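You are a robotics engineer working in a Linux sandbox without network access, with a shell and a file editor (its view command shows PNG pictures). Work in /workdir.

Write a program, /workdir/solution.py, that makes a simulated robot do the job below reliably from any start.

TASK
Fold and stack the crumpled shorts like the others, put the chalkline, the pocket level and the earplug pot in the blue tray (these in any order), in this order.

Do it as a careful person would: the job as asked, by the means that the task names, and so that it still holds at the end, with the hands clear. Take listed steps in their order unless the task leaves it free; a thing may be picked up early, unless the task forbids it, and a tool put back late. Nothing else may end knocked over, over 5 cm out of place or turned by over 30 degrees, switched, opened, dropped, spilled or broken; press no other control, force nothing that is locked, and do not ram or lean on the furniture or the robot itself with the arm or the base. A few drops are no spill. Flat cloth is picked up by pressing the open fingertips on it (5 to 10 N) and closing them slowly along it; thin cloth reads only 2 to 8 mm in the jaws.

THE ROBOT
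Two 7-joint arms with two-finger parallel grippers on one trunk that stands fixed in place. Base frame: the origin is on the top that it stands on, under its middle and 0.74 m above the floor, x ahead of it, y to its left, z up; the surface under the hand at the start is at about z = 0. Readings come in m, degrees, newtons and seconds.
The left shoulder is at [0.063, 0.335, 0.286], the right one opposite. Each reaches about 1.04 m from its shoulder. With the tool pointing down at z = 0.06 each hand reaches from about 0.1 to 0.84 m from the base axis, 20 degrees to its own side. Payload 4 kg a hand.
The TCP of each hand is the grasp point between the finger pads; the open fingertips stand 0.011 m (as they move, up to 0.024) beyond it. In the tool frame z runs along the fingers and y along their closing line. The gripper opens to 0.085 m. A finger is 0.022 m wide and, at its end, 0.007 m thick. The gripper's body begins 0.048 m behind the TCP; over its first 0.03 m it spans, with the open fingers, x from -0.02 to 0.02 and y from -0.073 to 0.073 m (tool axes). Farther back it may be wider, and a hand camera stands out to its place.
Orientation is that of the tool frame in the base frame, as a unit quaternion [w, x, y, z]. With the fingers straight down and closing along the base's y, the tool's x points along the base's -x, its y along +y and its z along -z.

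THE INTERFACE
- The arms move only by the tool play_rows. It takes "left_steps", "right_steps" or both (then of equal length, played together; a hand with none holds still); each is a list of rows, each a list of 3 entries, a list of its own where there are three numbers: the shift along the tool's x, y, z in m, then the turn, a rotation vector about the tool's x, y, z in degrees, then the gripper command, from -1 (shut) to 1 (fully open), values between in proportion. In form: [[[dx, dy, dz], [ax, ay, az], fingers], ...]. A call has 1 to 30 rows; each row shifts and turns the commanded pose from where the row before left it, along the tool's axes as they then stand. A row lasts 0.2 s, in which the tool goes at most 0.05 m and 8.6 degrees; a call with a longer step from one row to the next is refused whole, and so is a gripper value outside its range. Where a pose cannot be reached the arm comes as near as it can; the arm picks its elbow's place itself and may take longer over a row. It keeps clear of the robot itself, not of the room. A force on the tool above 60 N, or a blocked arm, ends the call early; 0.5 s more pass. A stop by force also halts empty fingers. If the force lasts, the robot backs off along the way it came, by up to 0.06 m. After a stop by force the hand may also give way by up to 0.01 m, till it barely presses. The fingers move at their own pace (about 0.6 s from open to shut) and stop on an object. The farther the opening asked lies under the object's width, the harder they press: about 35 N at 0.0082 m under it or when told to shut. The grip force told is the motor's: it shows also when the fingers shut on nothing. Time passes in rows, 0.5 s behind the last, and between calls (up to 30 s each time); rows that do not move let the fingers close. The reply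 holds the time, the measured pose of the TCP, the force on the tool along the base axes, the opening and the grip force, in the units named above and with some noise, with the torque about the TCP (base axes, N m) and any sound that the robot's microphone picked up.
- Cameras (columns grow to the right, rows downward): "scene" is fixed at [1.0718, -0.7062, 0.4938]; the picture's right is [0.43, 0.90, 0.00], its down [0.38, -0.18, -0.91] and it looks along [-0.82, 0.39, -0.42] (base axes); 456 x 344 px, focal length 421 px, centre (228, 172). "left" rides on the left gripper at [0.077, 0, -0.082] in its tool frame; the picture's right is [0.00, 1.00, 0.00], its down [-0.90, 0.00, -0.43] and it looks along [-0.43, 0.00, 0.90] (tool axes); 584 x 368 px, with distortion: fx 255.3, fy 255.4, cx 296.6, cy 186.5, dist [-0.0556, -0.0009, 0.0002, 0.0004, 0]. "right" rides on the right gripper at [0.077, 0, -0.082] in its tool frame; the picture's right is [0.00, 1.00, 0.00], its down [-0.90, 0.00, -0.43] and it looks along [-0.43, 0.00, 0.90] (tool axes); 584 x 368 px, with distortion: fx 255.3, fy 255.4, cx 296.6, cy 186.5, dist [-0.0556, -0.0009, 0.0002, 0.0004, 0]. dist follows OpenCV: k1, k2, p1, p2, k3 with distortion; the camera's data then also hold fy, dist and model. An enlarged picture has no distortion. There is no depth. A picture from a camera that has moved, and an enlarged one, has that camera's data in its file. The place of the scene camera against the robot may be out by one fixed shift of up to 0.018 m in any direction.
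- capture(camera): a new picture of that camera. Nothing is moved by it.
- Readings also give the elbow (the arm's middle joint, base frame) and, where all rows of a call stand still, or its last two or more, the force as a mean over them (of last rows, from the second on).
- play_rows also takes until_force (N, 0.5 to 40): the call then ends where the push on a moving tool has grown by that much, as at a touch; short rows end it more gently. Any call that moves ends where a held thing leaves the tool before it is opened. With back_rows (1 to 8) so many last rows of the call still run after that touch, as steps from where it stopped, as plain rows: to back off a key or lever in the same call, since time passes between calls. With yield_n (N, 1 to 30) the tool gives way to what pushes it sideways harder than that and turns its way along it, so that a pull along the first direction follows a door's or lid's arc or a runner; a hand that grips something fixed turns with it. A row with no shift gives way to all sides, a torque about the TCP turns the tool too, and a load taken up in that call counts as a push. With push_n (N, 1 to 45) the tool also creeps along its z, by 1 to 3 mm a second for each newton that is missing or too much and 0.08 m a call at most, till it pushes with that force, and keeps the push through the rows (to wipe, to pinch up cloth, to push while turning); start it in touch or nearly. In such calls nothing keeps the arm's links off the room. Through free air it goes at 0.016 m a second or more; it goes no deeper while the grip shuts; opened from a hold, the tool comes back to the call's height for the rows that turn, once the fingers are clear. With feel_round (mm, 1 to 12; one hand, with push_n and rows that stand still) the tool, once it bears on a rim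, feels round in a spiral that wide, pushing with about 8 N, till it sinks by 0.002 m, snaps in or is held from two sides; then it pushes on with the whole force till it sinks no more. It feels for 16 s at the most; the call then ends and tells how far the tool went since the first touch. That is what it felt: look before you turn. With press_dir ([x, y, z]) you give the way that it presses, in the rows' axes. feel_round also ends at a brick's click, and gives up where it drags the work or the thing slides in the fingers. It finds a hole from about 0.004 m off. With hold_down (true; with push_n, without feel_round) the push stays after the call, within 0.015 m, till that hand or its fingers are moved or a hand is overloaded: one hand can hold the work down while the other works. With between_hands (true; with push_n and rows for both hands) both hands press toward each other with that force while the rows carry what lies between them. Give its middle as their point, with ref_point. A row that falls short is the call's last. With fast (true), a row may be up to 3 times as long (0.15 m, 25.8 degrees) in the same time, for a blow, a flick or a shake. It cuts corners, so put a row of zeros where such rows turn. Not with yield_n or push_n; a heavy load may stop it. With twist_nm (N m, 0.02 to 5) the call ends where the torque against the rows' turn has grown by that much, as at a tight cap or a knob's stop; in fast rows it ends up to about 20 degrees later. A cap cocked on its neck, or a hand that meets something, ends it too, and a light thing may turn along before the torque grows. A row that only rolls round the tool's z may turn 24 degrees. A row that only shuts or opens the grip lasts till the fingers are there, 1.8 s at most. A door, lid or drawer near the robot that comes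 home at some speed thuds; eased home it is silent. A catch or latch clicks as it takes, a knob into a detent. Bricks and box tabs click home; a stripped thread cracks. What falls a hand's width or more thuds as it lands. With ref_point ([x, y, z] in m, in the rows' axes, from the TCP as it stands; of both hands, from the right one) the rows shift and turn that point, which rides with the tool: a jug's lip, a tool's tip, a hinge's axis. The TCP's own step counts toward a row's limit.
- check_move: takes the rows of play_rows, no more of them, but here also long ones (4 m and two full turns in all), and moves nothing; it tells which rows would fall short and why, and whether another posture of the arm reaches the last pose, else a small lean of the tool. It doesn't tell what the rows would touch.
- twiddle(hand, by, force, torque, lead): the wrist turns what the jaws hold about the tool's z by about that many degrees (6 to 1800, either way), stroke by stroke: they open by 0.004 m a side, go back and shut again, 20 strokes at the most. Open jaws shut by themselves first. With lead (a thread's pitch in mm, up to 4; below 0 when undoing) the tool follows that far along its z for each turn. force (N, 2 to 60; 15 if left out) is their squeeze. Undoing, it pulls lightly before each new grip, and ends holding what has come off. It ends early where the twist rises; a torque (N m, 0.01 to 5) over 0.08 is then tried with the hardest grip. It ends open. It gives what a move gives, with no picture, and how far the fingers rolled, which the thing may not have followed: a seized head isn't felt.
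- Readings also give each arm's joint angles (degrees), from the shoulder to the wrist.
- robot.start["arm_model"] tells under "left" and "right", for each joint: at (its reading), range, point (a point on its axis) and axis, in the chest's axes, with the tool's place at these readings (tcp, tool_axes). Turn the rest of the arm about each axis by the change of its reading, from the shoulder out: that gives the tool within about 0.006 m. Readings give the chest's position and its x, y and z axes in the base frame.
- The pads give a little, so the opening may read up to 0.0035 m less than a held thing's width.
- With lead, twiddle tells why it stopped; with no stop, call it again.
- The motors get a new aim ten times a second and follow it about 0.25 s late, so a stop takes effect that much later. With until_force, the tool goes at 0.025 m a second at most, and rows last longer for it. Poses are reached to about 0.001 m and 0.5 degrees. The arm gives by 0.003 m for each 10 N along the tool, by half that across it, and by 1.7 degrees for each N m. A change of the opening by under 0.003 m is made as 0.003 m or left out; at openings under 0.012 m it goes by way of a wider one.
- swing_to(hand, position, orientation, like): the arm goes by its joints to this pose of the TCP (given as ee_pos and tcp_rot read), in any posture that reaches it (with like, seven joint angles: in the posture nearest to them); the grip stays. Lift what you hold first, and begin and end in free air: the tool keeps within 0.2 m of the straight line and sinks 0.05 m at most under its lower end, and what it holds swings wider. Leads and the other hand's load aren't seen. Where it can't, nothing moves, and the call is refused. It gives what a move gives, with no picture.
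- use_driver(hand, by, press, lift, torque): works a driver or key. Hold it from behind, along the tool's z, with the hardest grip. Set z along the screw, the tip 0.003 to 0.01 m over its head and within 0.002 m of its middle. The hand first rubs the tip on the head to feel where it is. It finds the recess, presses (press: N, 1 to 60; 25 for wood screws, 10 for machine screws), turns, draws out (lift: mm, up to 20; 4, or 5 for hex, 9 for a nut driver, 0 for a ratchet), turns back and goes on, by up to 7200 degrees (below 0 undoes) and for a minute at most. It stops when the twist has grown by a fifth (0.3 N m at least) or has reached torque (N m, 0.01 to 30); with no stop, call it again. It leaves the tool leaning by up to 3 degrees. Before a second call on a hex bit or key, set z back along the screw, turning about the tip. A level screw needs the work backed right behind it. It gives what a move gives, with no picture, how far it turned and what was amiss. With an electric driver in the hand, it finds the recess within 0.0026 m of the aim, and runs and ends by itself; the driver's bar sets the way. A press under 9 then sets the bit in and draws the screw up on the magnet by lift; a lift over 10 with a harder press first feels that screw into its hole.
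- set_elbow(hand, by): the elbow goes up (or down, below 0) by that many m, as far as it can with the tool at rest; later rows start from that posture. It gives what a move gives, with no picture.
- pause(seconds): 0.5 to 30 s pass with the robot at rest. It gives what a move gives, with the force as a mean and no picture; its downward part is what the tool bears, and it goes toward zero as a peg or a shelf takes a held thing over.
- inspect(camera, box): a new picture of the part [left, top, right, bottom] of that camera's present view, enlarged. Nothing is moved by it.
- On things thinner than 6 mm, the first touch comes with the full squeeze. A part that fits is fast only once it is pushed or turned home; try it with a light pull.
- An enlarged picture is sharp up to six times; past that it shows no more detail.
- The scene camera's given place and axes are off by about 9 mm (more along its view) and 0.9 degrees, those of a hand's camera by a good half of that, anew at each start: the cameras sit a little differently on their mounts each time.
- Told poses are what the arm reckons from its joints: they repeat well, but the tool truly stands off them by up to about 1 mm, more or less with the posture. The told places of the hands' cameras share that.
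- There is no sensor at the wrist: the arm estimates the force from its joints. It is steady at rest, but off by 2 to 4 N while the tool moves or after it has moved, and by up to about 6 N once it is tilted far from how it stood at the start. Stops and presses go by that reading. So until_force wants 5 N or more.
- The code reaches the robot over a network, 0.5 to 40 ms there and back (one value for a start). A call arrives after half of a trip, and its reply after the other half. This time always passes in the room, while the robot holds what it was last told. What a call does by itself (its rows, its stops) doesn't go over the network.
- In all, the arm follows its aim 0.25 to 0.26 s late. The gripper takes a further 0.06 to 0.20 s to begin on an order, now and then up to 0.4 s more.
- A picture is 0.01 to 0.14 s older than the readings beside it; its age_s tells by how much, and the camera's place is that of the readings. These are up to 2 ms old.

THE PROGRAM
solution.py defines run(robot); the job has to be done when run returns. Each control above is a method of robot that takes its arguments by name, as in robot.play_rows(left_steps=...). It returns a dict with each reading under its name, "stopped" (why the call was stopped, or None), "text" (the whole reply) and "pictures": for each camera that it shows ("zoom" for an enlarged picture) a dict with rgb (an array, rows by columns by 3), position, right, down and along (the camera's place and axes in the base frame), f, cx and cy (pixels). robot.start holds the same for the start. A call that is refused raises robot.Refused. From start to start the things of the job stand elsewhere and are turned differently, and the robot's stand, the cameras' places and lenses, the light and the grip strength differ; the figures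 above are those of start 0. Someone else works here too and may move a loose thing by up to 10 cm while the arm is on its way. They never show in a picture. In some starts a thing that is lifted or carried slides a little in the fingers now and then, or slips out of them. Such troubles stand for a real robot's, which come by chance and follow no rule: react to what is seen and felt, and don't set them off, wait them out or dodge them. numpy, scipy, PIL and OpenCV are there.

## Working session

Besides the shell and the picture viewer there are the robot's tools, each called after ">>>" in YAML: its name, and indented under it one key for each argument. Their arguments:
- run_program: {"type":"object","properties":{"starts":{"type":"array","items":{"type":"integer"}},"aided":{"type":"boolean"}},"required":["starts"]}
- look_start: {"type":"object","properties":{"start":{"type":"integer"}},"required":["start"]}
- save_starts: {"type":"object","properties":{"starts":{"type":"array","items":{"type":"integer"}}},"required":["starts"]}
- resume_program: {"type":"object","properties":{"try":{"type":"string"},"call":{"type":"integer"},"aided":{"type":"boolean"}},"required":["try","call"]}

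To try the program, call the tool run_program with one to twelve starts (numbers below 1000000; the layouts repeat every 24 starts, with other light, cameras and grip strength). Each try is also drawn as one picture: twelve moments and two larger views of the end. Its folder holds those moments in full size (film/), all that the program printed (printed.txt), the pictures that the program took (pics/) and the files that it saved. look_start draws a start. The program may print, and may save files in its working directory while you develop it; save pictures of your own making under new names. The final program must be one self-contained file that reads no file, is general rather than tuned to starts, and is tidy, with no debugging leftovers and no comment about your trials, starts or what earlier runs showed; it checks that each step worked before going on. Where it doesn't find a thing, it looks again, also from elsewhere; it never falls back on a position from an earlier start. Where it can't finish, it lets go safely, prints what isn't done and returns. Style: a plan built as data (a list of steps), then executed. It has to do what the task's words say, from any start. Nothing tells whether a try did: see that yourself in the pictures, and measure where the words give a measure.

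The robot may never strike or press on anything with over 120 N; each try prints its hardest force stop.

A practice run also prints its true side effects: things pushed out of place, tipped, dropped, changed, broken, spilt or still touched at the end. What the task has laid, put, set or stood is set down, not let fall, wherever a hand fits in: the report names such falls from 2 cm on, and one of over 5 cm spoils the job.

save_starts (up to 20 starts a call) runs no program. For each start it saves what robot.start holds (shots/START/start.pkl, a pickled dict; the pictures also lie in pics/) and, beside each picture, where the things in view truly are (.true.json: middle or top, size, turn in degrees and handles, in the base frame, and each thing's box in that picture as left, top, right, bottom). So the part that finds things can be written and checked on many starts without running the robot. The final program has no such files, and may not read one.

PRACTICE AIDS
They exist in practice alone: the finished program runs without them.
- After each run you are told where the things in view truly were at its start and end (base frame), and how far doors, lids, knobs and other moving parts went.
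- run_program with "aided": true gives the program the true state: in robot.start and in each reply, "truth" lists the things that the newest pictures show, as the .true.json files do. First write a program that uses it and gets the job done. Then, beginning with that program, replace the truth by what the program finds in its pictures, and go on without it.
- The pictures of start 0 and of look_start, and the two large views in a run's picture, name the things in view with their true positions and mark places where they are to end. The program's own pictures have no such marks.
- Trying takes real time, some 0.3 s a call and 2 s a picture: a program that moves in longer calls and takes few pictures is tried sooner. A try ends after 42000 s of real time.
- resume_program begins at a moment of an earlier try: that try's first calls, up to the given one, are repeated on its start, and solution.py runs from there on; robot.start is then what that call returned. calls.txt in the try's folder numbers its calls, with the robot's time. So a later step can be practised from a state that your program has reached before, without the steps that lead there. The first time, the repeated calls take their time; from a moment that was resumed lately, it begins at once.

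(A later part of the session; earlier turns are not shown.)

```bash
cd /workdir && cat src/h_things.py src/i_plan.py
```

```text
# ---------------------------------------------------------------- the small things

Transfer = namedtuple('Transfer', 'hand pitch pick_yaw goal place_yaw')
SPARE = 0.008                   # between each open finger and the thing
FINGER_DEPTH = 0.012            # room that a finger takes behind its pad


def look_at_things(job, place, height):
    """A picture from above a place near the robot, by whichever hand gets there."""
    for hand in sorted(HANDS, key=lambda h: dist(SHOULDER[h][:2], place) + 0.1 * (h == 'right')):
        job.step_aside(HANDS[hand == 'left'])
        try:
            return job.arms.look(hand, place, height)
        except Trouble:
            continue
    raise Trouble(f'no camera gets over {np.round(place, 2)}')


def see_item(job, kind):
    """The thing from straight above. It is sought where it was last seen, then all round."""
    behind_pile = job.pile.corner - [0.42, -0.05]
    places = [job.items[kind].centre] * (kind in job.items) + [behind_pile + [0, y] for y in (0, -0.25, 0.25)]
    for place in places:
        for height in (0.42, 0.32, 0.32):
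            found = find_things(look_at_things(job, place, height))
            job.items.update(found)
            if kind not in found:
                break
            if dist(found[kind].centre, place) < 0.02:
                return found[kind]
            place = found[kind].centre
    raise Trouble(f'the {kind.name} is not seen')


def see_tray(job):
    """The tray from straight above, and the things that this picture shows."""
    place = job.tray.centre if job.tray else job.pile.corner - [0.41, -0.18]
    for height in (0.42, 0.5, 0.42, 0.5):
        picture = look_at_things(job, place, height)
        tray = Tray.find(Map(picture, TRAY_RIM, place - 0.4, place + 0.4))
        if tray and dist(tray.centre, place) < 0.03:
            found = find_things(picture)
            job.tray = tray
            job.items.update(found)
            return found
        place = tray.centre if tray else place + [0.03, -0.12]
    raise Trouble('the tray is not seen')


def finger_room(obstacles, centre, way, kind):
    return box_distances(obstacles, centre, way, 0.012, kind.width / 2 + SPARE + FINGER_DEPTH).min()


def workable(hand, place, yaw, pitch):
    """Whether the hand can go down to a place and up again at this yaw and pitch, its wrist clear of the trunk."""
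    poses = [pose_at(at(place, z), yaw, heading(yaw) * pitch) for z in (0.01, 0.13)]
    behind = [poses[0].tcp + poses[0].axes @ point for point in ([0, 0, -0.06], CAMERA, [0, 0, -WRIST])]
    posts = [np.zeros(2), *(shoulder[:2] for shoulder in SHOULDER.values())]
    return all(reaches(hand, pose) for pose in poses) and all(dist(p[:2], q) > 0.115 for p in behind for q in posts)


def tray_places(tray, kind, others):
    """Scored places and directions in the tray: with room for the thing and the fingers, and leaving the most."""
    obstacles = np.concatenate([tray.walls(), *others])
    spots = np.array([tray.point(along, across) for along in np.arange(-0.07, 0.071, 0.004)
                      for across in np.arange(-0.048, 0.049, 0.004)])
    free = np.linalg.norm(spots[:, None] - obstacles, axis=2).min(1)
    places = []
    for way in (heading(azimuth(tray.way) + turn) for turn in range(0, 180, 30 if kind is POT else 90)):
        for spot in spots[free > kind.width / 2 + 0.001]:
            box = spot, way, kind.length / 2, kind.width / 2
            room = min(finger_room(obstacles, spot, way, kind) + 0.006, box_distances(obstacles, *box).min())
            left = np.minimum(free, box_distances(spots, *box)).max()
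            places.append((200 * min(room, 0.007) + 10 * (room if kind is KINDS[-1] else left), spot, way))
    return sorted(places, key=lambda p: -p[0])[:200:2]


def plan_transfers(job, kind, item):
    """Ways to take a thing to a free place in the tray, the best first. The thing keeps its tilt."""
    others = [other.outline for k, other in job.items.items() if k is not kind]
    around = np.concatenate([job.tray.walls(TRAY_WALL), *others])
    if item.way is None:
        ways = [heading(a) for a in range(0, 180, 30)]
    else:
        ways = [item.way] if kind.length > kind.width else [item.way, left_of(item.way)]
    takes = [(200 * min(finger_room(around, item.centre, way, kind), 0.006), item.centre, way) for way in ways]
    places = tray_places(job.tray, kind, others)
    plans = []
    for hand in HANDS:
        for pitch in (0, 10, -10, 18, -18, 26, -26):
            picks, drops = ([(score, spot, yaw) for score, spot, way in choices
                             for yaw in yaws_across(hand, spot, azimuth(way) + 90) if workable(hand, spot, yaw, pitch)]
                            for choices in (takes, places))
            options = [(room + score - abs(pitch) / 100 - abs(place_yaw - yaw) / 2000,
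                        Transfer(hand, pitch, yaw, goal, place_yaw))
                       for room, _, yaw in picks for score, goal, place_yaw in drops]
            plans += sorted(options, key=lambda o: -o[0])[:1]
    return [plan for _, plan in sorted(plans, key=lambda p: -p[0])]


def grasp_pose(plan, place, yaw, z, opening):
    return reach_to(plan.hand, at(place, z), yaw, heading(yaw) * plan.pitch, opening=opening)


def still_there(kind, item, picture):
    """Whether a near, slanting view shows the thing in its place, or at least its colours all over that place."""
    view = Map(picture, 0.006 + 0.8 * kind.height, item.centre - 0.12, item.centre + 0.12, 0.0015)
    seen = kind.find(view)
    if seen:
        return dist(seen.centre, item.centre) < 0.016
    return kind.colours(view)[view.inside(item.outline)].mean() > 0.7


def pick(job, kind, item, plan):
    """Goes down round the thing till the fingertips touch what it lies on, grips it lightly and lifts it."""
    arms, hand, opening = job.arms, plan.hand, kind.width + 2 * SPARE
    arms.move({hand: [grasp_pose(plan, item.centre, plan.pick_yaw, 0.085, WIDE_OPEN)]})
    if not still_there(kind, item, arms.picture(hand)):
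        raise Trouble(f'the {kind.name} has been moved')
    arms.fingers([hand], opening)
    arms.move({hand: [grasp_pose(plan, item.centre, plan.pick_yaw, 0.06, opening)]})
    arms.move({hand: [grasp_pose(plan, item.centre, plan.pick_yaw, 0.0, opening)]}, 0.025, until_force=6)
    if arms.tip(hand)[2] > 0.019:
        raise Trouble(f'a finger came down on something beside or on the {kind.name}')
    arms.move({hand: [arms.shifted(hand, [0, 0, 0.003 + fingertip(kind.width) - fingertip(opening)])]})
    for opening in np.arange(kind.width - 0.0035, kind.width - 0.016, -0.0035):
        arms.fingers([hand], opening)
        if arms.readings[hand + '_grip_force'] > 12:
            break
    else:
        raise Trouble(f'the {kind.name} is not between the fingers')
    if kind is not POT:                     # the pot is of thin plastic; the others bear a firmer grip
        arms.fingers([hand], opening - 0.0035)
    arms.move({hand: [arms.shifted(hand, [0, 0, 0.11])]}, 0.12)


def lower_at(job, kind, plan, place, yaw):
    """Carries the thing over a place and lowers it till it rests. True if it then is as low as it should be."""
    arms, hand = job.arms, plan.hand
    start, start_yaw = arms.tip(hand), arms.yaw[hand]
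    way = [(mix(start[:2], place, share), float(mix(start_yaw, yaw, share))) for share in np.linspace(0, 1, 9)[1:]]
    arms.move({hand: [grasp_pose(plan, *stop, start[2], kind.width) for stop in way]}, 0.15)
    if arms.readings[hand + '_grip_force'] < 5:
        raise Trouble(f'the {kind.name} has slipped out')
    arms.move({hand: [grasp_pose(plan, place, yaw, 0.08, kind.width)]}, 0.12)
    arms.move({hand: [grasp_pose(plan, place, yaw, 0.0, kind.width)]}, 0.025, until_force=6)
    return arms.tip(hand)[2] < TRAY_FLOOR + 0.022


def set_down(job, kind, item, plan):
    """Sets the thing down in the tray; if something is in the way there, back where it was."""
    arms, hand = job.arms, plan.hand
    if not lower_at(job, kind, plan, plan.goal, plan.place_yaw):
        arms.move({hand: [arms.shifted(hand, [0, 0, 0.125 - arms.tip(hand)[2]])]}, 0.12)
        lower_at(job, kind, plan, item.centre, plan.pick_yaw)
    arms.fingers([hand], min(arms.width(hand) + 0.012, WIDE_OPEN))
    arms.move({hand: [arms.shifted(hand, [0, 0, 0.09])]}, 0.12)
    arms.withdraw([hand])


def stow(job, kind):
    """Puts a thing in the tray and sees that it lies there."""
    for _ in range(3):
        item = see_tray(job).get(kind)
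        if not (item and job.tray.holds(item)):
            item = see_item(job, kind)
        if job.tray.holds(item):
            return
        for plan in plan_transfers(job, kind, item):
            job.step_aside(HANDS[plan.hand == 'left'])
            try:
                job.arms.swing(plan.hand, grasp_pose(plan, item.centre, plan.pick_yaw, 0.13, WIDE_OPEN))
            except job.arms.robot.Refused:
                continue
            pick(job, kind, item, plan)
            set_down(job, kind, item, plan)
            break
        else:
            raise Trouble(f'no hand can take the {kind.name} to the tray')
    raise Trouble(f'the {kind.name} does not stay in the tray')


def check_tray(job):
    """Looks at the tray once more, and fetches whatever is not in it."""
    found = see_tray(job)
    for kind in KINDS:
        if kind not in found or not job.tray.holds(found[kind]):
            stow(job, kind)


def stand_clear(job):
    for hand in HANDS:
        job.step_aside(hand)


# ---------------------------------------------------------------- the plan

Step = namedtuple('Step', 'name action arguments', defaults=((),))
FOLDING = [
    Step('undo folds that went wrong', undo_folds),
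    Step('free the waistband of the crumpled shorts', free_waistband),
    Step('spread the shorts', spread),
    Step('lay waist corner on waist corner', join_waist_corners),
    Step('lay hem on hem', join_hems),
    Step('fold the shorts across, onto the pile', stack),
    Step('see that they lie like the others', check_stack),
]
PLAN = [
    Step('look over the table', survey),
    *FOLDING,
    *[Step(f'put the {kind.name} in the blue tray', stow, (kind,)) for kind in KINDS],
    Step('see that all three lie in the tray', check_tray),
    Step('take the hands clear', stand_clear),
]
TRIES = 3                       # of one step in a row
FRESH_STARTS = 5                # of the folding as a whole


def lower_load(job):
    """Lowers a held thing where it is, and trails lifted cloth onto the table."""
    arms = job.arms
    holding = [hand for hand in HANDS if arms.readings[hand + '_grip_force'] > 5 and arms.width(hand) > 0.0008]
    heights = {hand: arms.tip(hand)[2] for hand in holding}
    if any(arms.width(hand) > 0.02 for hand in holding):
        arms.move({hand: [arms.shifted(hand, [0, 0, -heights[hand]])] for hand in holding}, 0.025, until_force=6)
    elif any(height > 0.04 for height in heights.values()):
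        trail_down(job, holding)


def let_go(job):
    """Sets down whatever is held, opens the hands and raises them."""
    arms = job.arms
    with suppress(Trouble, arms.robot.Refused):
        lower_load(job)
    for hand in HANDS:
        if arms.opening[hand] < WIDE_OPEN or arms.tip(hand)[2] < 0.12:
            with suppress(Trouble, arms.robot.Refused):
                arms.fingers([hand], float(np.clip(arms.width(hand) + 0.012, 0.035, WIDE_OPEN)), rows=3)
                arms.withdraw([hand])
            with suppress(Trouble, arms.robot.Refused):
                arms.fingers([hand], WIDE_OPEN)


def run(robot):
    job = Job(robot)
    index = tries = fresh_starts = 0
    while index < len(PLAN):
        step = PLAN[index]
        try:
            step.action(job, *step.arguments)
            index, tries = index + 1, 0
        except (Trouble, robot.Refused) as trouble:
            let_go(job)
            tries += 1
            given_up = isinstance(trouble, Unfolded) or tries == TRIES
            if given_up and step in FOLDING and fresh_starts < FRESH_STARTS:
                index, tries, fresh_starts = PLAN.index(FOLDING[0]), 0, fresh_starts + 1
            elif given_up:
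                print(f'Stopped: {trouble}. Not done: ' + '; '.join(s.name for s in PLAN[index:]) + '.')
                return
```

```bash
cd /workdir && for s in 50 57; do ls runs/018_start$s runs/018_start$s/pics | tr '\n' ' '; echo; cat runs/018_start$s/printed.txt; done; cat dev/end.py; sed -n 95,119p runs/018_start57/calls.txt; sed -n 90,104p runs/018_start50/calls.txt
```

```text
runs/018_start50: calls.txt film film.png pics printed.txt solution.py  runs/018_start50/pics: 000_left.json 000_left.png 000_right.json 000_right.png 000_scene.json 000_scene.png 003_left.json 003_left.png 005_left.json 005_left.png 008_left.json 008_left.png 011_left.json 011_left.png 013_left.json 013_left.png 018_right.json 018_right.png 020_right.json 020_right.png 023_right.json 023_right.png 026_right.json 026_right.png 028_right.json 028_right.png 032_left.json 032_left.png 035_left.json 035_left.png 039_right.json 039_right.png 040_zoom.json 040_zoom.png 042_right.json 042_right.png 045_right.json 045_right.png 048_right.json 048_right.png 061_right.json 061_right.png 062_zoom.json 062_zoom.png 068_left.json 068_left.png 069_right.json 069_right.png 090_right.json 090_right.png 092_right.json 092_right.png 105_left.json 105_left.png 109_right.json 109_right.png 125_left.json 125_left.png 126_zoom.json 126_zoom.png 128_left.json 128_left.png 130_left.json 130_left.png 135_right.json 135_right.png 146_left.json 146_left.png 148_left.json 148_left.png 153_right.json 153_right.png 172_left.json 172_left.png 174_left.json 174_left.png 176_left.json 176_left.png 181_right.json 181_right.png 199_left.json 199_left.png 201_left.json 201_left.png 204_left.json 204_left.png 208_right.json 208_right.png 226_left.json 226_left.png 228_left.json 228_left.png 
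runs/018_start57: calls.txt film film.png pics printed.txt solution.py  runs/018_start57/pics: 000_left.json 000_left.png 000_right.json 000_right.png 000_scene.json 000_scene.png 003_left.json 003_left.png 005_left.json 005_left.png 008_left.json 008_left.png 011_left.json 011_left.png 013_left.json 013_left.png 018_right.json 018_right.png 020_right.json 020_right.png 023_right.json 023_right.png 026_right.json 026_right.png 028_right.json 028_right.png 032_left.json 032_left.png 035_left.json 035_left.png 039_right.json 039_right.png 040_zoom.json 040_zoom.png 042_right.json 042_right.png 045_right.json 045_right.png 048_right.json 048_right.png 061_right.json 061_right.png 062_zoom.json 062_zoom.png 067_left.json 067_left.png 068_right.json 068_right.png 072_right.json 072_right.png 073_zoom.json 073_zoom.png 078_left.json 078_left.png 079_right.json 079_right.png 083_right.json 083_right.png 084_zoom.json 084_zoom.png 089_left.json 089_left.png 090_right.json 090_right.png 110_right.json 110_right.png 112_right.json 112_right.png 125_left.json 125_left.png 128_right.json 128_right.png 144_left.json 144_left.png 145_zoom.json 145_zoom.png 147_left.json 147_left.png 149_left.json 149_left.png 151_left.json 151_left.png 155_left.json 155_left.png 172_left.json 172_left.png 174_left.json 174_left.png 178_right.json 178_right.png 181_right.json 181_right.png 200_left.json 200_left.png 202_left.json 202_left.png 204_left.json 204_left.png 207_left.json 207_left.png 217_left.json 217_left.png 219_left.json 219_left.png 224_right.json 224_right.png 241_left.json 241_left.png 243_left.json 243_left.png 
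"""end.py RUN starts : last zoom (the stack) of final-build runs -> v/a.png; last tray view -> v/b.png"""
exec(open('dev/ld.py').read())
run=int(sys.argv[1]); ims=[]; trays=[]
def L(f):
    d=json.load(open(f[:-3]+'json')); d['rgb']=cv2.imread(f)[:,:,::-1]; return Picture(d)
for s in map(int,sys.argv[2:]):
    fs=sorted(f for f in glob.glob(f'runs/{run:03d}_start{s}/pics/*.png')); z=[i for i,f in enumerate(fs) if 'zoom' in f][-1]
    p=L(fs[z-1]); c=np.array(T0(s)['pile']['centre'][:2])
    m=Map(p,0.045,c-[0.18,0.2],c+[0.19,0.2],0.001)
    box=c+np.array([[-.137,-.155],[.136,-.155],[.136,.135],[-.137,.135]])
    ims.append(draw(m,p,[box],[],f'{s}',1.0)); trays.append(raw(L(fs[-1]),str(s),390))
tile(ims,4); tile(trays,4,'/workdir/v/b.png')
95 241.0 s play_rows
96 242.7 s play_rows
97 244.0 s play_rows
98 249.5 s swing_to
99 253.7 s swing_to
100 253.7 s capture
101 258.0 s swing_to
102 260.9 s swing_to
103 260.9 s capture
104 265.7 s swing_to
105 270.4 s swing_to
106 271.8 s play_rows
107 272.7 s play_rows
108 276.8 s play_rows
109 281.5 s play_rows
110 284.8 s play_rows
111 287.3 s play_rows
112 288.8 s play_rows
113 290.1 s play_rows
114 298.4 s swing_to
115 305.3 s swing_to
116 305.3 s capture
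117 305.4 s inspect
118 307.8 s swing_to
119 307.9 s capture
90 224.8 s play_rows
91 229.3 s play_rows
92 232.6 s play_rows
93 235.5 s play_rows
94 237.0 s play_rows
95 238.7 s play_rows
96 247.6 s swing_to
97 254.1 s swing_to
98 254.1 s capture
99 254.2 s inspect
100 256.8 s swing_to
101 256.9 s capture
102 261.7 s swing_to
103 261.7 s capture
104 268.3 s swing_to
```

```bash
cd /workdir && python3 - <<'E'
import cv2,numpy as np
fs=['runs/018_start50/pics/130_left.png','runs/018_start50/pics/135_right.png','runs/018_start50/pics/148_left.png','runs/018_start50/pics/153_right.png','runs/018_start57/pics/204_left.png','runs/018_start57/pics/207_left.png','runs/018_start57/pics/219_left.png','runs/018_start57/pics/224_right.png']
ims=[]
for f in fs:
    im=cv2.imread(f); cv2.putText(im,f[14:],(5,20),0,0.6,(0,0,255),2); ims.append(im)
cv2.imwrite('v/a.png',np.vstack([np.hstack(ims[i:i+2]) for i in range(0,8,2)]))
E
```

```text
(no output)
```

View /workdir/v/a.png

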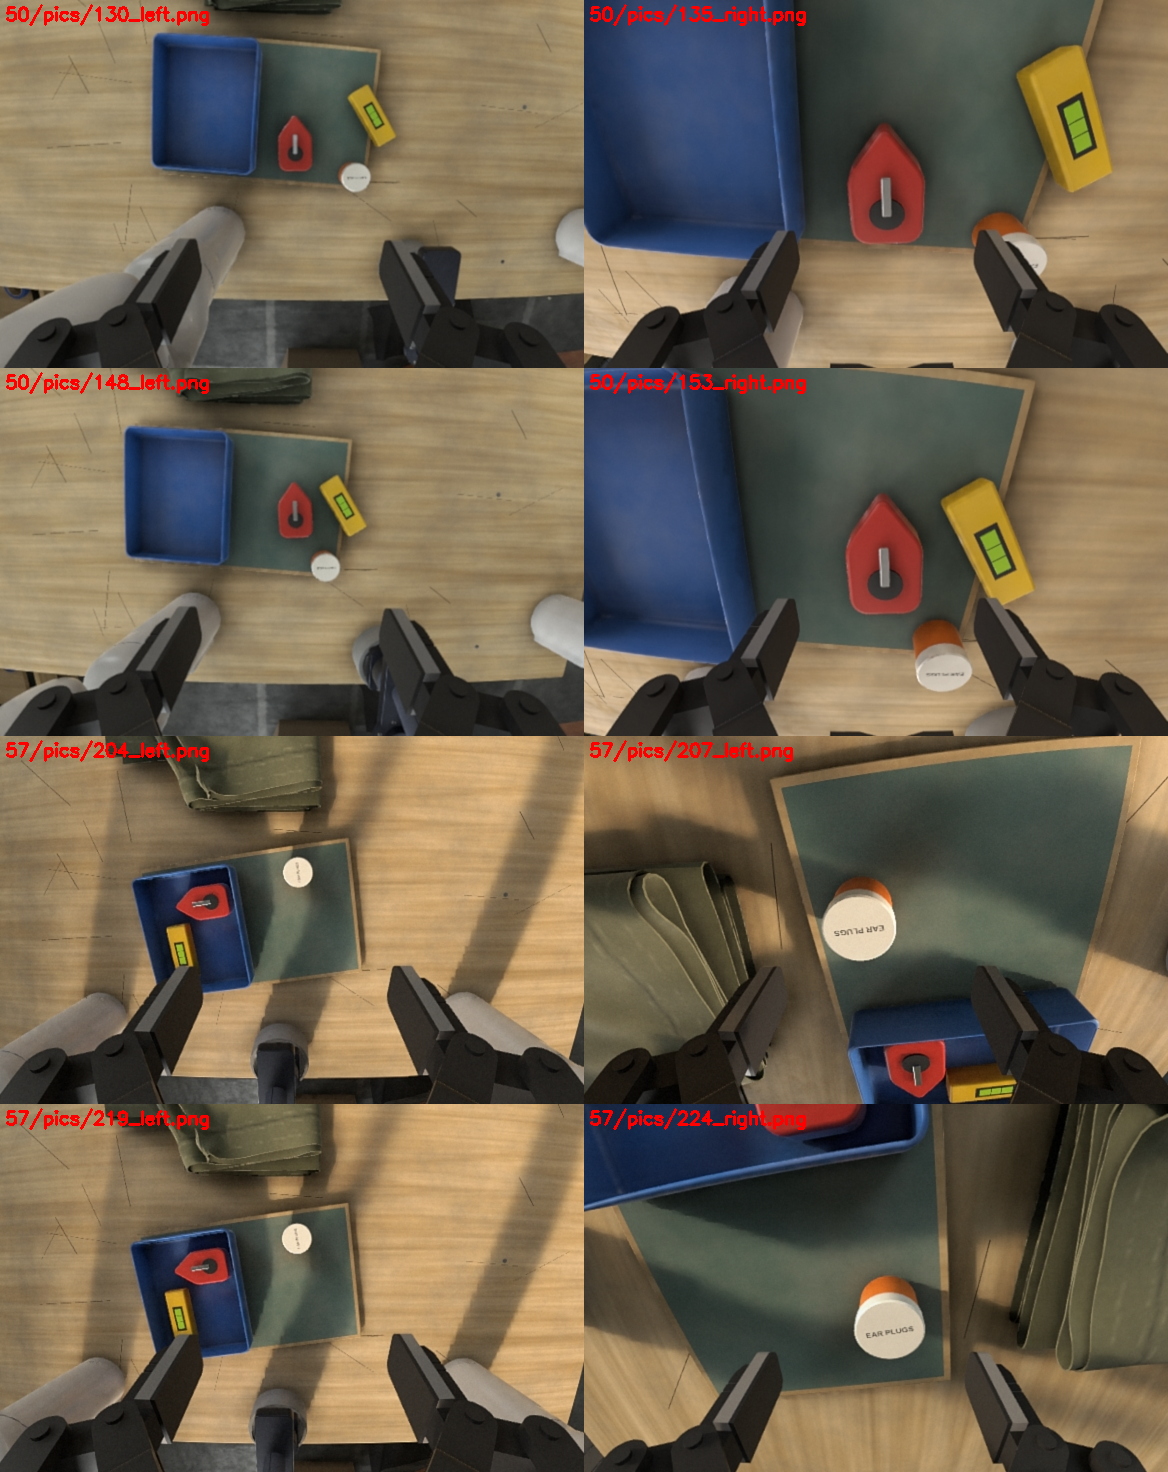

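```bash
cd /workdir && cat dev/ld.py && cat src/b_camera.py src/c_map.py
```

```text
import pickle,glob,sys,os
exec(''.join(open(f).read() for f in sorted(glob.glob('/workdir/src/*.py'))))
np.set_printoptions(precision=3,suppress=True,linewidth=200)
M9=pickle.load(open('/workdir/dev/mounts009.pkl','rb'))
def pk(run,s,n,h=None):
    d=pickle.load(open(f'/workdir/runs/{run}_start{s}/{n}.pkl','rb'))
    return Picture(d[0],d[2] if len(d)>2 else M9.get((s,h),np.zeros(6))),d[1]
def tile(ims,cols,f='/workdir/v/a.png'):
    h=max(i.shape[0] for i in ims); w=max(i.shape[1] for i in ims)
    ims=[np.pad(i,((0,h-i.shape[0]),(0,w-i.shape[1]),(0,0))) for i in ims]
    while len(ims)%cols: ims.append(np.zeros_like(ims[0]))
    cv2.imwrite(f,np.vstack([np.hstack(ims[i:i+cols]) for i in range(0,len(ims),cols)])[:,:,::-1])
def draw(m,pic,polys=(),pts=(),tag='',scale=1,gain=None):
    col,row=(a.astype('f4') for a in pic.pixels(np.dstack([m.xy,np.full(m.seen.shape,m.z)])))
    im=cv2.remap(pic.rgb,col,row,cv2.INTER_LINEAR); im=np.clip(255*(im/np.percentile(im,97))**0.7,0,255).astype('u1'); im[~m.seen]//=2
    im=cv2.resize(im[::-1,::-1],None,fx=scale,fy=scale); H,W=m.seen.shape
    px=lambda q:np.round((np.array([W-.5,H-.5])-((np.asarray(q)[...,:2]-m.low)/m.step)[...,::-1])*scale).astype('i4')
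    for i,q in enumerate(polys): cv2.polylines(im,[px(q)],True,[(255,0,0),(0,0,255),(255,255,0),(255,0,255)][i%4],1)
    for q,t in pts: c=tuple(int(x) for x in px(q)); cv2.circle(im,c,2,(255,0,255),-1); cv2.putText(im,str(t),(c[0]+3,c[1]-2),0,0.4,(0,0,200),1)
    cv2.putText(im,tag,(3,14),0,0.5,(255,0,255),1); return im
import json
def T0(s):
    T={}
    for f in glob.glob(f'/workdir/shots/{s%24}/pics/*.true.json'):
        for x in json.load(open(f))['things']:
            k=x['name']
            if k.startswith('folded'): k='pile' if x['centre'][2]>0.016 else 'under'
            T[k]=x
    return T
def P(run,s,pat,i=0):
    """picture i of those matching pat -> Picture, truth, name"""
    f=sorted(glob.glob(f'/workdir/runs/{int(run):03d}_start{s}/p/*{pat}*.pkl'))[i]; p,t,m,n=pickle.load(open(f,'rb')); p['rgb']=cv2.imdecode(p['rgb'],1)
    return Picture(p,m),t,os.path.basename(f)[:-4]
def NP(run,s,pat): return len(glob.glob(f'/workdir/runs/{int(run):03d}_start{s}/p/*{pat}*.pkl'))
def gam(im): return np.clip(255*(im/np.percentile(im,98))**0.7,0,255).astype('u1')
def raw(p,tag='',w=584):
    im=cv2.resize(gam(p.rgb),(w,int(w*p.rgb.shape[0]/p.rgb.shape[1])),interpolation=cv2.INTER_AREA); cv2.putText(im,tag,(3,14),0,0.45,(255,0,255),1); return im


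# ---------------------------------------------------------------- pictures

# Corners of one open finger, in the tool's axes.
FINGER = np.array([(x * side, y, z) for side in (1, -1) for x, y, z in
                   [(0.012, 0.041, 0.012), (0.012, 0.051, 0.012), (0.014, 0.062, -0.02), (0.021, 0.075, -0.04),
                    (0.021, 0.030, -0.045), (0.021, 0.075, -0.065), (0.021, 0.020, -0.065)]])


class Picture:
    """A picture with its camera's place; mount is the correction of that place."""

    def __init__(self, data, mount=np.zeros(6)):
        self.rgb = np.ascontiguousarray(data['rgb'])
        self.K = np.array([[data['f'], 0, data['cx']], [0, data.get('fy', data['f']), data['cy']], [0, 0, 1.0]])
        self.lens = np.array(data.get('dist', np.zeros(5)), float)
        self.told = (np.array(data['position'], float),
                     np.array([data['right'], data['down'], data['along']], float).T)
        self.eye, self.axes = self.placed(mount)
        self.logs = np.log(cv2.GaussianBlur(self.rgb.astype('f4'), (0, 0), 0.9) + 2)
        self.wood = self.table_colour()

    def placed(self, mount):
        eye, axes = self.told
        return eye + axes @ mount[3:], axes @ Rot.from_rotvec(mount[:3]).as_matrix()

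    def pixels(self, points):
        """Columns and rows of base-frame points; far outside the picture for those behind the camera."""
        p = (np.asarray(points, float) - self.eye) @ self.axes
        u, v = (p[..., i] / np.maximum(p[..., 2], 1e-3) for i in (0, 1))
        r2 = u * u + v * v
        k1, k2, p1, p2 = self.lens[:4]
        s = 1 + k1 * r2 + k2 * r2 * r2
        col = (u * s + 2 * p1 * u * v + p2 * (r2 + 2 * u * u)) * self.K[0, 0] + self.K[0, 2]
        row = (v * s + 2 * p2 * u * v + p1 * (r2 + 2 * v * v)) * self.K[1, 1] + self.K[1, 2]
        return np.where(r2 > 3, -999, col), np.where(r2 > 3, -999, row)

    def table_colour(self):
        """The colour of the wood, to which other colours are referred."""
        red, green, blue = np.moveaxis(self.logs, -1, 0)
        warm = (red - blue > 0.2) & (red - green < 0.5) & (green - blue < 0.8) & (self.rgb.max(-1) < 250)
        warm &= green >= np.percentile(green[warm], 50) if warm.any() else False
        return np.median(self.logs[warm], 0) if warm.any() else self.logs.mean((0, 1))

    def unhidden(self):
        """1 where the hand's own open fingers don't hide the view."""
        mask = np.ones(self.rgb.shape[:2], 'u1')
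        eye, axes = self.told
        tool = axes @ Rot.from_euler('zx', (-90, CAMERA_TILT), degrees=True).as_matrix()
        for side in (1, -1):
            p = ((FINGER * [1, side, 1] - CAMERA) @ tool.T + eye - self.eye) @ self.axes
            hull = cv2.convexHull((p / p[:, 2:] @ self.K.T)[:, :2].astype('i4'))
            cv2.fillConvexPoly(mask, hull, 0)
        return cv2.erode(mask, np.ones((9, 9), 'u1'), borderValue=0)

    def rays(self, pixels):
        """Unit rays through pixels, in the camera's own axes."""
        uv = cv2.undistortPoints(np.asarray(pixels, float).reshape(-1, 1, 2), self.K, self.lens)[:, 0]
        rays = np.c_[uv, np.ones(len(uv))]
        return rays / np.linalg.norm(rays, axis=1, keepdims=True)


def fit_mount(pictures):
    """How a hand camera sits off its told place (turn, shift), from features seen in several of its pictures."""
    sift = cv2.SIFT_create(1500, contrastThreshold=0.02)
    features = []
    for picture in pictures:
        grey = cv2.cvtColor(picture.rgb, cv2.COLOR_RGB2GRAY)
        keys, marks = sift.detectAndCompute(cv2.createCLAHE(2.0, (4, 4)).apply(grey), None)
        features.append((np.array([k.pt for k in keys]), marks))
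    pairs = []
    for i, (where_i, marks_i) in enumerate(features):
        for j, (where_j, marks_j) in enumerate(features[:i]):
            found = [(a.queryIdx, a.trainIdx) for a, b in cv2.BFMatcher().knnMatch(marks_i, marks_j, k=2)
                     if a.distance < 0.78 * b.distance and dist(where_i[a.queryIdx], where_j[a.trainIdx]) > 4]
            if len(found) > 4 and dist(pictures[i].eye, pictures[j].eye) > 0.08:
                a, b = np.array(found).T
                pairs.append((i, j, pictures[i].rays(where_i[a]), pictures[j].rays(where_j[b])))

    def misses(mount):
        places = [picture.placed(mount) for picture in pictures]
        out = []
        for i, j, rays_i, rays_j in pairs:
            base = unit(places[j][0] - places[i][0])
            a, b = rays_i @ places[i][1].T, rays_j @ places[j][1].T
            across_a, across_b = np.cross(base, a), np.cross(base, b)
            spread = np.sqrt((across_a ** 2).sum(1) + (across_b ** 2).sum(1) + 1e-4)
            out.append((across_a * b).sum(1) / spread * pictures[i].K[0, 0])
        return np.concatenate(out)

    mount = np.zeros(6)
    usual = np.array([0.008] * 3 + [0.005] * 3)
    for scale in np.geomspace(4, 0.4, 25) if pairs else []:
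        now = misses(mount)
        slopes = np.stack([(misses(mount + 0.01 * step) - now) / 0.01 for step in np.diag(usual)], 1)
        weights = 1 / (scale * (1 + (now / scale) ** 2)) ** 2
        weighted = slopes.T * weights
        mount -= usual * np.linalg.solve(weighted @ slopes + np.eye(6), weighted @ now + mount / usual)
    return mount


class Map:
    """A picture laid on the level plane at height z; rows run along x and columns along y."""

    def __init__(self, picture, z, low, high, step=0.002):
        self.picture, self.low, self.step, self.z = picture, np.asarray(low, float), step, z
        x, y = np.meshgrid(*(np.arange(a, b, step) for a, b in zip(low, high)), indexing='ij')
        self.xy = np.stack([x, y], -1)
        col, row = (a.astype('f4') for a in picture.pixels(np.stack([x, y, np.full_like(x, z)], -1)))
        self.seen = cv2.remap(picture.unhidden(), col, row, cv2.INTER_NEAREST) > 0
        logs = np.log(cv2.remap(picture.rgb, col, row, cv2.INTER_LINEAR) + 2.0)
        self.light = logs.mean(-1)
        logs = cv2.remap(picture.logs - picture.wood, col, row, cv2.INTER_LINEAR)
        self.red, self.blue, self.bright = logs[..., 0] - logs[..., 1], logs[..., 2] - logs[..., 1], logs[..., 1]

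    def sample(self, layer, points):
        cells = (np.asarray(points, float) - self.low) / self.step
        return ndi.map_coordinates(layer.astype('f4'), np.moveaxis(cells, -1, 0), order=1)

    def inside(self, polygon, margin=0.0):
        cells = np.round((np.asarray(polygon) - self.low) / self.step)[:, ::-1].astype('i4')
        mask = cv2.fillPoly(np.zeros(self.seen.shape, 'u1'), [cells], 1)
        return cv2.distanceTransform(1 - mask, cv2.DIST_L2, 5) * self.step <= margin

    def wood(self):
        return self.seen & (np.abs(self.red) < 0.085) & (np.abs(self.blue) < 0.16) & (self.bright > -0.9)

    def cloth(self):
        blue = ndi.gaussian_filter(self.blue, 0.005 / self.step)        # evens out the sheen on folds
        return self.seen & (self.red < -0.085) & (self.red + blue < -0.01) & (blue < 0.17)

    def orange(self):
        return (self.red > 0.24) & (self.blue < -0.22)

    def white(self):
        return (np.abs(self.red + 0.1) < 0.1) & (np.abs(self.blue - 0.22) < 0.13) & (self.bright > -0.45)

    def cut_off(self, patch):
        """Points, one for each millimetre or so, where a patch borders on what is not seen."""
        return self.xy[ndi.binary_dilation(patch, iterations=2) & ~self.seen]

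    def patches(self, mask, least_area):
        """The connected patches of a mask, filled, the largest first."""
        labels, _ = ndi.label(ndi.binary_opening(mask, iterations=2))
        areas = np.bincount(labels.ravel())[1:] * self.step ** 2
        return [ndi.binary_fill_holes(labels == 1 + i) for i in np.argsort(-areas) if areas[i] >= least_area]

    def outline(self, patch):
        """Points 2 mm apart round a patch, counterclockwise."""
        cells = max(cv2.findContours(patch.astype('u1'), cv2.RETR_EXTERNAL, cv2.CHAIN_APPROX_NONE)[0], key=len)
        points = ndi.gaussian_filter1d(self.low + cells[:, 0, ::-1] * self.step, 1.0, axis=0, mode='wrap')
        if cv2.contourArea(points.astype('f4'), True) < 0:
            points = points[::-1]
        loop = np.vstack([points, points[:1]])
        run = np.r_[0, np.cumsum(np.linalg.norm(np.diff(loop, axis=0), axis=1))]
        return np.stack([np.interp(np.arange(0, run[-1], 0.002), run, c) for c in loop.T], 1)
```

```bash
cd /workdir && cat src/a_geometry.py src/e_arms.py src/f_job.py
```

```text
"""Folds the crumpled shorts onto the pile, then puts three small things in the blue tray.

Lengths are in m and angles in degrees, in the base frame: x ahead, y to the left, z up from the table.
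"""
from collections import namedtuple
from contextlib import suppress
from itertools import product

import cv2
import numpy as np
from scipy import ndimage as ndi
from scipy.spatial.transform import Rotation as Rot, Slerp

HANDS = ('left', 'right')
SHOULDER = {'left': np.array([0.063, 0.335, 0.286]), 'right': np.array([0.063, -0.335, 0.286])}
CAMERA = np.array([0.077, 0.0, -0.082])     # a hand's camera, in the tool's axes
CAMERA_TILT = 25.5
WIDE_OPEN = 0.085
HOVER = 0.2                                 # height of the fingertips for a last look, and for swings

# The shorts, laid flat.
WAIST = 0.37
BAND = 0.04                                 # from the waist's edge to the waistband's seam
LENGTH = 0.46
HEM = 0.255                                 # width of a leg
FLARE = 0.10                                # how much farther out a hem's corner lies than the waist's
SIDE = float(np.hypot(LENGTH, FLARE))
HALF_WIDTHS = [0.04, 0.11, 0.21, 0.31], [0.185, 0.225, 0.26, 0.29]     # at these distances from the waist's edge
CROSS_FOLD = 0.268                          # from the waist's edge

PILE_TOP = 0.032
PILE_EDGE = 0.026                           # height of the outline that the pile shows from above


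class Trouble(Exception):
    """A step did not work; it may be tried again."""


class Unfolded(Trouble):
    """The shorts do not lie as the earlier steps should have left them."""


# ---------------------------------------------------------------- geometry

def unit(v):
    v = np.asarray(v, float)
    return v / (np.linalg.norm(v) + 1e-12)


def dist(a, b):
    return float(np.linalg.norm(np.asarray(a, float) - b))


def azimuth(v):
    return float(np.degrees(np.arctan2(v[1], v[0])))


def heading(angle):
    return np.array([np.cos(np.radians(angle)), np.sin(np.radians(angle))])


def left_of(v):
    return np.array([-v[1], v[0]])


def wrap(angle, span=360):
    return (angle + span / 2) % span - span / 2


def at(xy, z):
    return np.array([xy[0], xy[1], z], float)


def mix(a, b, share):
    return np.asarray(a, float) * (1 - share) + np.asarray(b, float) * share


def fit_line(points, way):
    """A point on the line through most of the points, and its direction, turned to run with way."""
    line = cv2.fitLine(np.asarray(points, 'f4') * 1000, cv2.DIST_HUBER, 1.5, 0.01, 0.001).ravel().astype(float)
    return line[2:] / 1000, line[:2] * np.sign(line[:2] @ way)


def box_distances(points, centre, way, half_length, half_width):
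    """The distances of points from a rectangle that lies along way; below zero inside it."""
    local = np.abs((points - centre) @ np.array([way, left_of(way)]).T) - [half_length, half_width]
    return np.linalg.norm(np.maximum(local, 0), axis=1) + np.minimum(local.max(1), 0)


# ---------------------------------------------------------------- the arms

Pose = namedtuple('Pose', 'tcp axes yaw')           # yaw: the direction in which the camera stands out
UPPER_ARM, FOREARM, WRIST = 0.421, 0.314, 0.31


def tool_axes(yaw, lean=(0, 0)):
    """The tool's axes with the fingers down, then leaned so that they point toward +x and +y by these angles."""
    tilt = Rot.from_rotvec([lean[1], -lean[0], 0], degrees=True)
    return (tilt * Rot.from_euler('z', yaw, degrees=True)).as_matrix() @ np.diag([1.0, -1.0, -1.0])


def fingertip(opening):
    """How far the fingertips stand beyond the TCP."""
    return float(np.interp(opening, [0.025, 0.04, 0.06, 0.085], [0.024, 0.0228, 0.019, 0.011]))


def outward(hand, point):
    return azimuth(np.asarray(point[:2]) - SHOULDER[hand][:2])


def reaches(hand, pose):
    wrist = pose.tcp - WRIST * pose.axes[:, 2] - SHOULDER[hand]
    span = np.linalg.norm(wrist)
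    if not 0.285 < span < 0.712:
        return False
    along = (UPPER_ARM ** 2 - FOREARM ** 2 + span ** 2) / (2 * span)
    up = unit([0, 0, 1] - wrist * wrist[2] / span ** 2)
    elbow = along * wrist / span + np.sqrt(UPPER_ARM ** 2 - along ** 2) * up
    return unit(wrist - elbow) @ pose.axes[:, 2] > np.cos(np.radians(104))


def pose_at(tip, yaw, lean=(0, 0), opening=0.0, back=0.0):
    """The pose with the fingertips at tip, or so far back from it along the fingers."""
    axes = tool_axes(yaw, lean)
    return Pose(np.asarray(tip, float) - (fingertip(opening) + back) * axes[:, 2], axes, yaw)


def reach_to(hand, tip, yaw, lean=(0, 0), way=None, opening=0.0, back=0.0):
    """Like pose_at, but leaned further (along way, else outward) only as far as it must be."""
    way = heading(outward(hand, tip)) if way is None else way
    for more in sorted(range(-60, 100), key=abs):
        pose = pose_at(tip, yaw, lean + way * more, opening, back)
        if reaches(hand, pose):
            return pose
    raise Trouble(f'the {hand} hand cannot reach {np.round(tip, 2)}')


def free_pose(hand, tip, yaw):
    """Like reach_to, but an arm that crosses close in front of the trunk keeps its wrist out ahead."""
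    crossing = np.clip(-10 * np.sign(SHOULDER[hand][1]) * tip[1], 0, 1)
    return reach_to(hand, tip, yaw, np.array([crossing * np.interp(tip[0], [0.1, 0.28], [-32, 0]), 0]))


def lowest_at(pose, opening, height):
    """The pose raised or lowered till the lowest edge of the fingers, so far open, is at a height."""
    lowest = pose.tcp[2] - np.abs(pose.axes[2]) @ [0.011, opening / 2 + 0.007, fingertip(opening)]
    return pose._replace(tcp=pose.tcp + [0, 0, height - lowest])


def yaws_across(hand, point, closing):
    """The yaws within the wrist's range at which the fingers close along the direction closing."""
    out = outward(hand, point)
    return [out + turn for turn in (wrap(closing + side - out) for side in (90, -90)) if abs(turn) < 155]


class Arms:
    def __init__(self, robot):
        self.robot, self.readings = robot, robot.start
        self.opening = dict.fromkeys(HANDS, WIDE_OPEN)
        self.yaw = dict.fromkeys(HANDS, 0.0)
        self.mount = {hand: np.zeros(6) for hand in HANDS}

    def call(self, control, **arguments):
        reply = getattr(self.robot, control)(**arguments)
        if 'left_ee_pos' in reply:
            self.readings = reply
        return reply

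    def pose(self, hand):
        w, x, y, z = self.readings[hand + '_tcp_rot']
        return Pose(np.array(self.readings[hand + '_ee_pos'], float), Rot.from_quat([x, y, z, w]).as_matrix(),
                    self.yaw[hand])

    def tip(self, hand):
        pose = self.pose(hand)
        return pose.tcp + fingertip(self.width(hand)) * pose.axes[:, 2]

    def width(self, hand):
        return self.readings[hand + '_width']

    def row(self, hand, shift=(0.0, 0.0, 0.0), turn=(0.0, 0.0, 0.0)):
        return [list(map(float, shift)), list(map(float, turn)), 2 * float(self.opening[hand]) / WIDE_OPEN - 1]

    def play(self, rows, **options):
        """Plays the rows of each hand. True if they ended at a touch that was asked for."""
        for first in range(0, len(next(iter(rows.values()))), 30):
            steps = {hand + '_steps': rows[hand][first:first + 30] for hand in rows}
            stopped = self.call('play_rows', **steps, **options)['stopped']
            if stopped and 'until_force' in options and 'force' in stopped:
                return True
            if stopped:
                raise Trouble(stopped)
        return False

    def move(self, paths, speed=0.22, **options):
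        """Takes each hand through its list of poses, all hands in step. True if it ended at a touch."""
        paths = {hand: [self.pose(hand), *poses] for hand, poses in paths.items()}
        places = {hand: np.array([p.tcp for p in poses]) for hand, poses in paths.items()}
        turns = {hand: Rot.from_matrix([p.axes for p in poses]) for hand, poses in paths.items()}
        needs = [np.linalg.norm(np.diff(p, axis=0), axis=1) / (0.2 * speed) for p in places.values()]
        needs += [np.degrees((r[:-1].inv() * r[1:]).magnitude()) / 8.2 for r in turns.values()]
        knots = np.r_[0, np.cumsum(np.max(needs, 0) + 1e-4)]
        times = np.linspace(0, knots[-1], int(np.ceil(knots[-1])) + 1)
        rows = {}
        for hand in paths:
            place = np.stack([np.interp(times, knots, c) for c in places[hand].T], 1)
            turn = Slerp(knots, turns[hand])(times)
            back = turn[:-1].inv()
            steps = zip(back.apply(np.diff(place, axis=0)), (back * turn[1:]).as_rotvec(degrees=True))
            rows[hand] = [self.row(hand, *step) for step in steps]
            self.yaw[hand] = paths[hand][-1].yaw
        touched = self.play(rows, **options)
        for hand in paths:
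            if not touched and dist(self.pose(hand).tcp, places[hand][-1]) > 0.025:
                raise Trouble(f'the {hand} arm fell short')
        return touched

    def route(self, hand, stops):
        """Poses that take the fingertips from where they are through the stops, each a (point, yaw)."""
        stops = [(self.tip(hand), self.yaw[hand]), *stops]
        return [free_pose(hand, mix(a, b, share), float(mix(yaw_a, yaw_b, share)))
                for (a, yaw_a), (b, yaw_b) in zip(stops, stops[1:]) for share in (0.25, 0.5, 0.75, 1)]

    def shifted(self, hand, by):
        pose = self.pose(hand)
        return pose._replace(tcp=pose.tcp + by)

    def fingers(self, hands, opening, rows=2):
        self.opening.update(dict.fromkeys(hands, opening))
        self.play({hand: [self.row(hand)] * rows for hand in hands})

    def withdraw(self, hands, height=HOVER):
        """Draws empty hands back along their fingers and up to a height, and opens them."""
        paths = {}
        for hand in hands:
            back = self.shifted(hand, [0, 0, 0.03] - 0.04 * self.pose(hand).axes[:, 2])
            tip = back.tcp + 0.024 * back.axes[:, 2]
            paths[hand] = [back, free_pose(hand, at(tip, max(height, tip[2])), back.yaw)]
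        self.move(paths)
        self.fingers(hands, WIDE_OPEN)

    def swing(self, hand, pose):
        """Goes through free air to a pose, with the elbow up and the joints well within their ranges."""
        side = 1 if hand == 'right' else -1
        out = outward(hand, pose.tcp - WRIST * pose.axes[:, 2])
        x, y, z, w = Rot.from_matrix(pose.axes).as_quat().tolist()
        like = [side * out, 30, 0, 80, 0, 70, side * float(np.clip(wrap(pose.yaw - out), -170, 170))]
        reply = self.call('swing_to', hand=hand, position=pose.tcp.tolist(), orientation=[w, x, y, z], like=like)
        self.yaw[hand] = pose.yaw
        if reply['stopped']:
            raise Trouble(reply['stopped'])

    def picture(self, hand):
        return Picture(self.call('capture', camera=hand)['pictures'][hand], self.mount[hand])

    def enlarged(self, hand, picture, points):
        """The part of the hand's present view, which the picture shows, that holds the points."""
        pixels, size = np.stack(picture.pixels(points), 1), picture.rgb.shape[1::-1]
        box = np.r_[np.maximum(pixels.min(0) - 6, 0), np.minimum(pixels.max(0) + 6, size)].astype(int).tolist()
        return Picture(self.call('inspect', camera=hand, box=box)['pictures']['zoom'], self.mount[hand])

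    def look(self, hand, place, height, yaws=(0, 40, -40, 80, -80, 130, -130), tilts=(10, 0, 22)):
        """A picture from above a place; tilt is the angle by which the camera looks back toward its hand."""
        for yaw in yaws:
            for tilt in tilts:
                axes = tool_axes(yaw, heading(yaw) * (CAMERA_TILT - tilt))
                pose = Pose(at(place, height) - axes @ CAMERA, axes, yaw)
                if reaches(hand, pose) and abs(wrap(yaw - outward(hand, place))) < 150:
                    try:
                        self.swing(hand, pose)
                    except self.robot.Refused:
                        continue
                    return self.picture(hand)
        raise Trouble(f'the {hand} camera cannot get over {np.round(place, 2)}')


# ---------------------------------------------------------------- the job's state, and looking

# Views that calibrate a hand's camera: distance from the middle of its side of the table, yaw, slant.
SURVEY = [(0.45, 70, 5), (0.60, 0, 20), (0.45, -70, 5), (0.36, 0, -18), (0.66, 0, 8)]
SIDE_MIDDLE = {'left': np.array([0.5, 0.17, 0.0]), 'right': np.array([0.5, -0.52, 0.0])}
ASIDE = {'left': ([0.42, 0.52, 0.30], 0), 'right': ([0.42, -0.58, 0.30], 0)}


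class Job:
    """What has been seen so far, and the looking that keeps it up to date."""

    def __init__(self, robot):
        self.arms = Arms(robot)
        self.pile = self.tray = self.edge = None
        self.shorts_at = None           # the middle of the shorts
        self.lane = None                # y of the line along which they are spread
        self.held_last = None           # where the corner by which they last hung was let go
        self.waist = None               # the ends of the waistband, once it lies free
        self.waist_corner = None        # the waist's outer corner once they are folded lengthwise
        self.hangs = 0
        self.on_pile = False
        self.items = {}

    def step_aside(self, hand):
        arms, pose = self.arms, reach_to(hand, *ASIDE[hand])
        if dist(arms.pose(hand).tcp, pose.tcp) > 0.03:
            try:
                arms.swing(hand, pose)
            except arms.robot.Refused:          # from close by the trunk, the hand first has to come out ahead
                tip = arms.tip(hand)
                arms.move({hand: arms.route(hand, [([0.42, tip[1], max(tip[2], 0.3)], arms.yaw[hand])])})
                arms.swing(hand, pose)

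    def shapes(self, picture, z, centre, reach):
        """The pieces of cloth round a place, apart from the pile, the largest first."""
        view = Map(picture, z, np.asarray(centre) - reach, np.asarray(centre) + reach)
        cloth = view.cloth() & ~view.inside(self.pile.outline, 0.008)
        return [Shape(view, patch) for patch in view.patches(cloth, 0.002)]

    def see_shorts(self, height=0.6, back=0.02):
        """The shorts from above; where they are not wholly in view, it looks again from elsewhere."""
        self.step_aside('left')
        place = self.shorts_at
        for _ in range(3):
            beyond_reach = max(dist(place, SHOULDER['right'][:2]) + height - back - 1.2, 0)
            over = place - [back, 0] - beyond_reach * heading(outward('right', place))
            tilt = 12 - np.degrees(np.arctan2(back + beyond_reach, height))
            picture = self.arms.look('right', over, height, tilts=(tilt, tilt - 10, tilt + 10))
            shapes = [s for s in self.shapes(picture, 0.006, place, 0.5) if s.area > 0.02]
            if shapes:
                self.shorts_at = shapes[0].middle
                if len(shapes[0].cut) < 30:
                    return shapes[0]
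                place = mix(self.shorts_at, shapes[0].cut.mean(0), 0.2)
            height = min(height + 0.1, 0.64)
        raise Unfolded('the shorts are not wholly in view')

    def close_up(self, hand, picture, points, z):
        """A finer map of the part of the hand's present view, which the picture shows, that holds the points."""
        zoom = self.arms.enlarged(hand, picture, np.c_[points, np.full(len(points), z)])
        return Map(zoom, z, points.min(0), points.max(0), 0.001)

    def see_seams(self, shorts):
        """A finer map of the shorts, while the camera still stands over them."""
        return self.close_up('right', shorts.view.picture, shorts.outline, shorts.view.z)

    def see_corner(self, hand, corner):
        """The corner once more, from where the hand hovers over it; None if it is not there."""
        shapes = self.shapes(self.arms.picture(hand), 0.005, corner.tip, 0.14)
        found = (shape.outermost(corner, 0.022) or shape.corner_near(corner.tip, 0.025) for shape in shapes)
        return next(filter(None, found), None)

    def see_pile(self):
        """The pile from above. Where other cloth touches it, the rest of its outline tells that it has stayed."""
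        middle = self.pile.outline.mean(0)
        for shift, height in ((0.0, 0.45), (-0.05, 0.55)):
            picture = self.arms.look('left', middle + [shift, -0.03], height)
            piles = find_piles(picture)
            if piles:
                self.pile = min(piles, key=lambda p: dist(p.corner, self.pile.corner))
                return picture
            view = Map(picture, PILE_EDGE, middle - 0.3, middle + 0.3)
            inner, outer = (view.sample(view.cloth(), mix(middle, self.pile.outline, size)) for size in (0.95, 1.05))
            if np.mean(inner - outer > 0.5) > 0.7:
                return picture
        raise Trouble('the pile is not seen')


def find_piles(picture):
    view = Map(picture, PILE_EDGE, [0.1, -0.6], [0.9, 0.8])
    piles = [as_pile(Shape(view, patch)) for patch in view.patches(view.cloth(), 0.04)]
    return [pile for pile in piles if pile]


def find_things(picture):
    view = Map(picture, 0.026, [0.03, -0.5], [0.6, 0.6])
    found = {kind: kind.find(view) for kind in KINDS}
    return {kind: item for kind, item in found.items() if item}


def survey(job):
    """Calibrates both cameras and finds the pile, the shorts, the table's edge and room to spread the shorts."""
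    arms, pictures = job.arms, {hand: [] for hand in HANDS}
    for hand in HANDS:
        for distance, yaw, slant in SURVEY:
            tilt = Rot.from_euler('y', -slant, degrees=True).as_matrix()
            axes = tilt @ tool_axes(yaw, heading(yaw) * CAMERA_TILT)
            arms.swing(hand, Pose(SIDE_MIDDLE[hand] + distance * tilt[:, 2] - axes @ CAMERA, axes, yaw))
            pictures[hand].append(arms.picture(hand))
        arms.mount[hand] = fit_mount(pictures[hand])
        for picture in pictures[hand]:
            picture.eye, picture.axes = picture.placed(arms.mount[hand])
        job.step_aside(hand)
    piles = [pile for picture in pictures['left'][::-1] + pictures['right'][::-1] for pile in find_piles(picture)]
    if not piles:
        raise Trouble('no pile of folded shorts is seen')
    job.pile = piles[0]
    job.edge = table_edge(Map(job.see_pile(), 0.0, job.pile.corner - 0.2, job.pile.corner + 0.25))
    shapes = [s for picture in pictures['right'] for s in job.shapes(picture, 0.03, SIDE_MIDDLE['right'][:2], 0.5)]
    if not shapes:
        raise Trouble('no crumpled shorts are seen')
    job.shorts_at = max(shapes, key=lambda s: s.area).middle
    job.items = find_things(arms.look('left', job.pile.corner - [0.38, -0.05], 0.5))
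    job.lane = job.pile.corner[1] - WAIST / 2 - FLARE - 0.052
    for x, y in (item.outline.T for item in job.items.values()):
        job.lane = min(job.lane, float(np.min(y - np.interp(x - job.edge + 0.49, *HALF_WIDTHS) - 0.015)))
```

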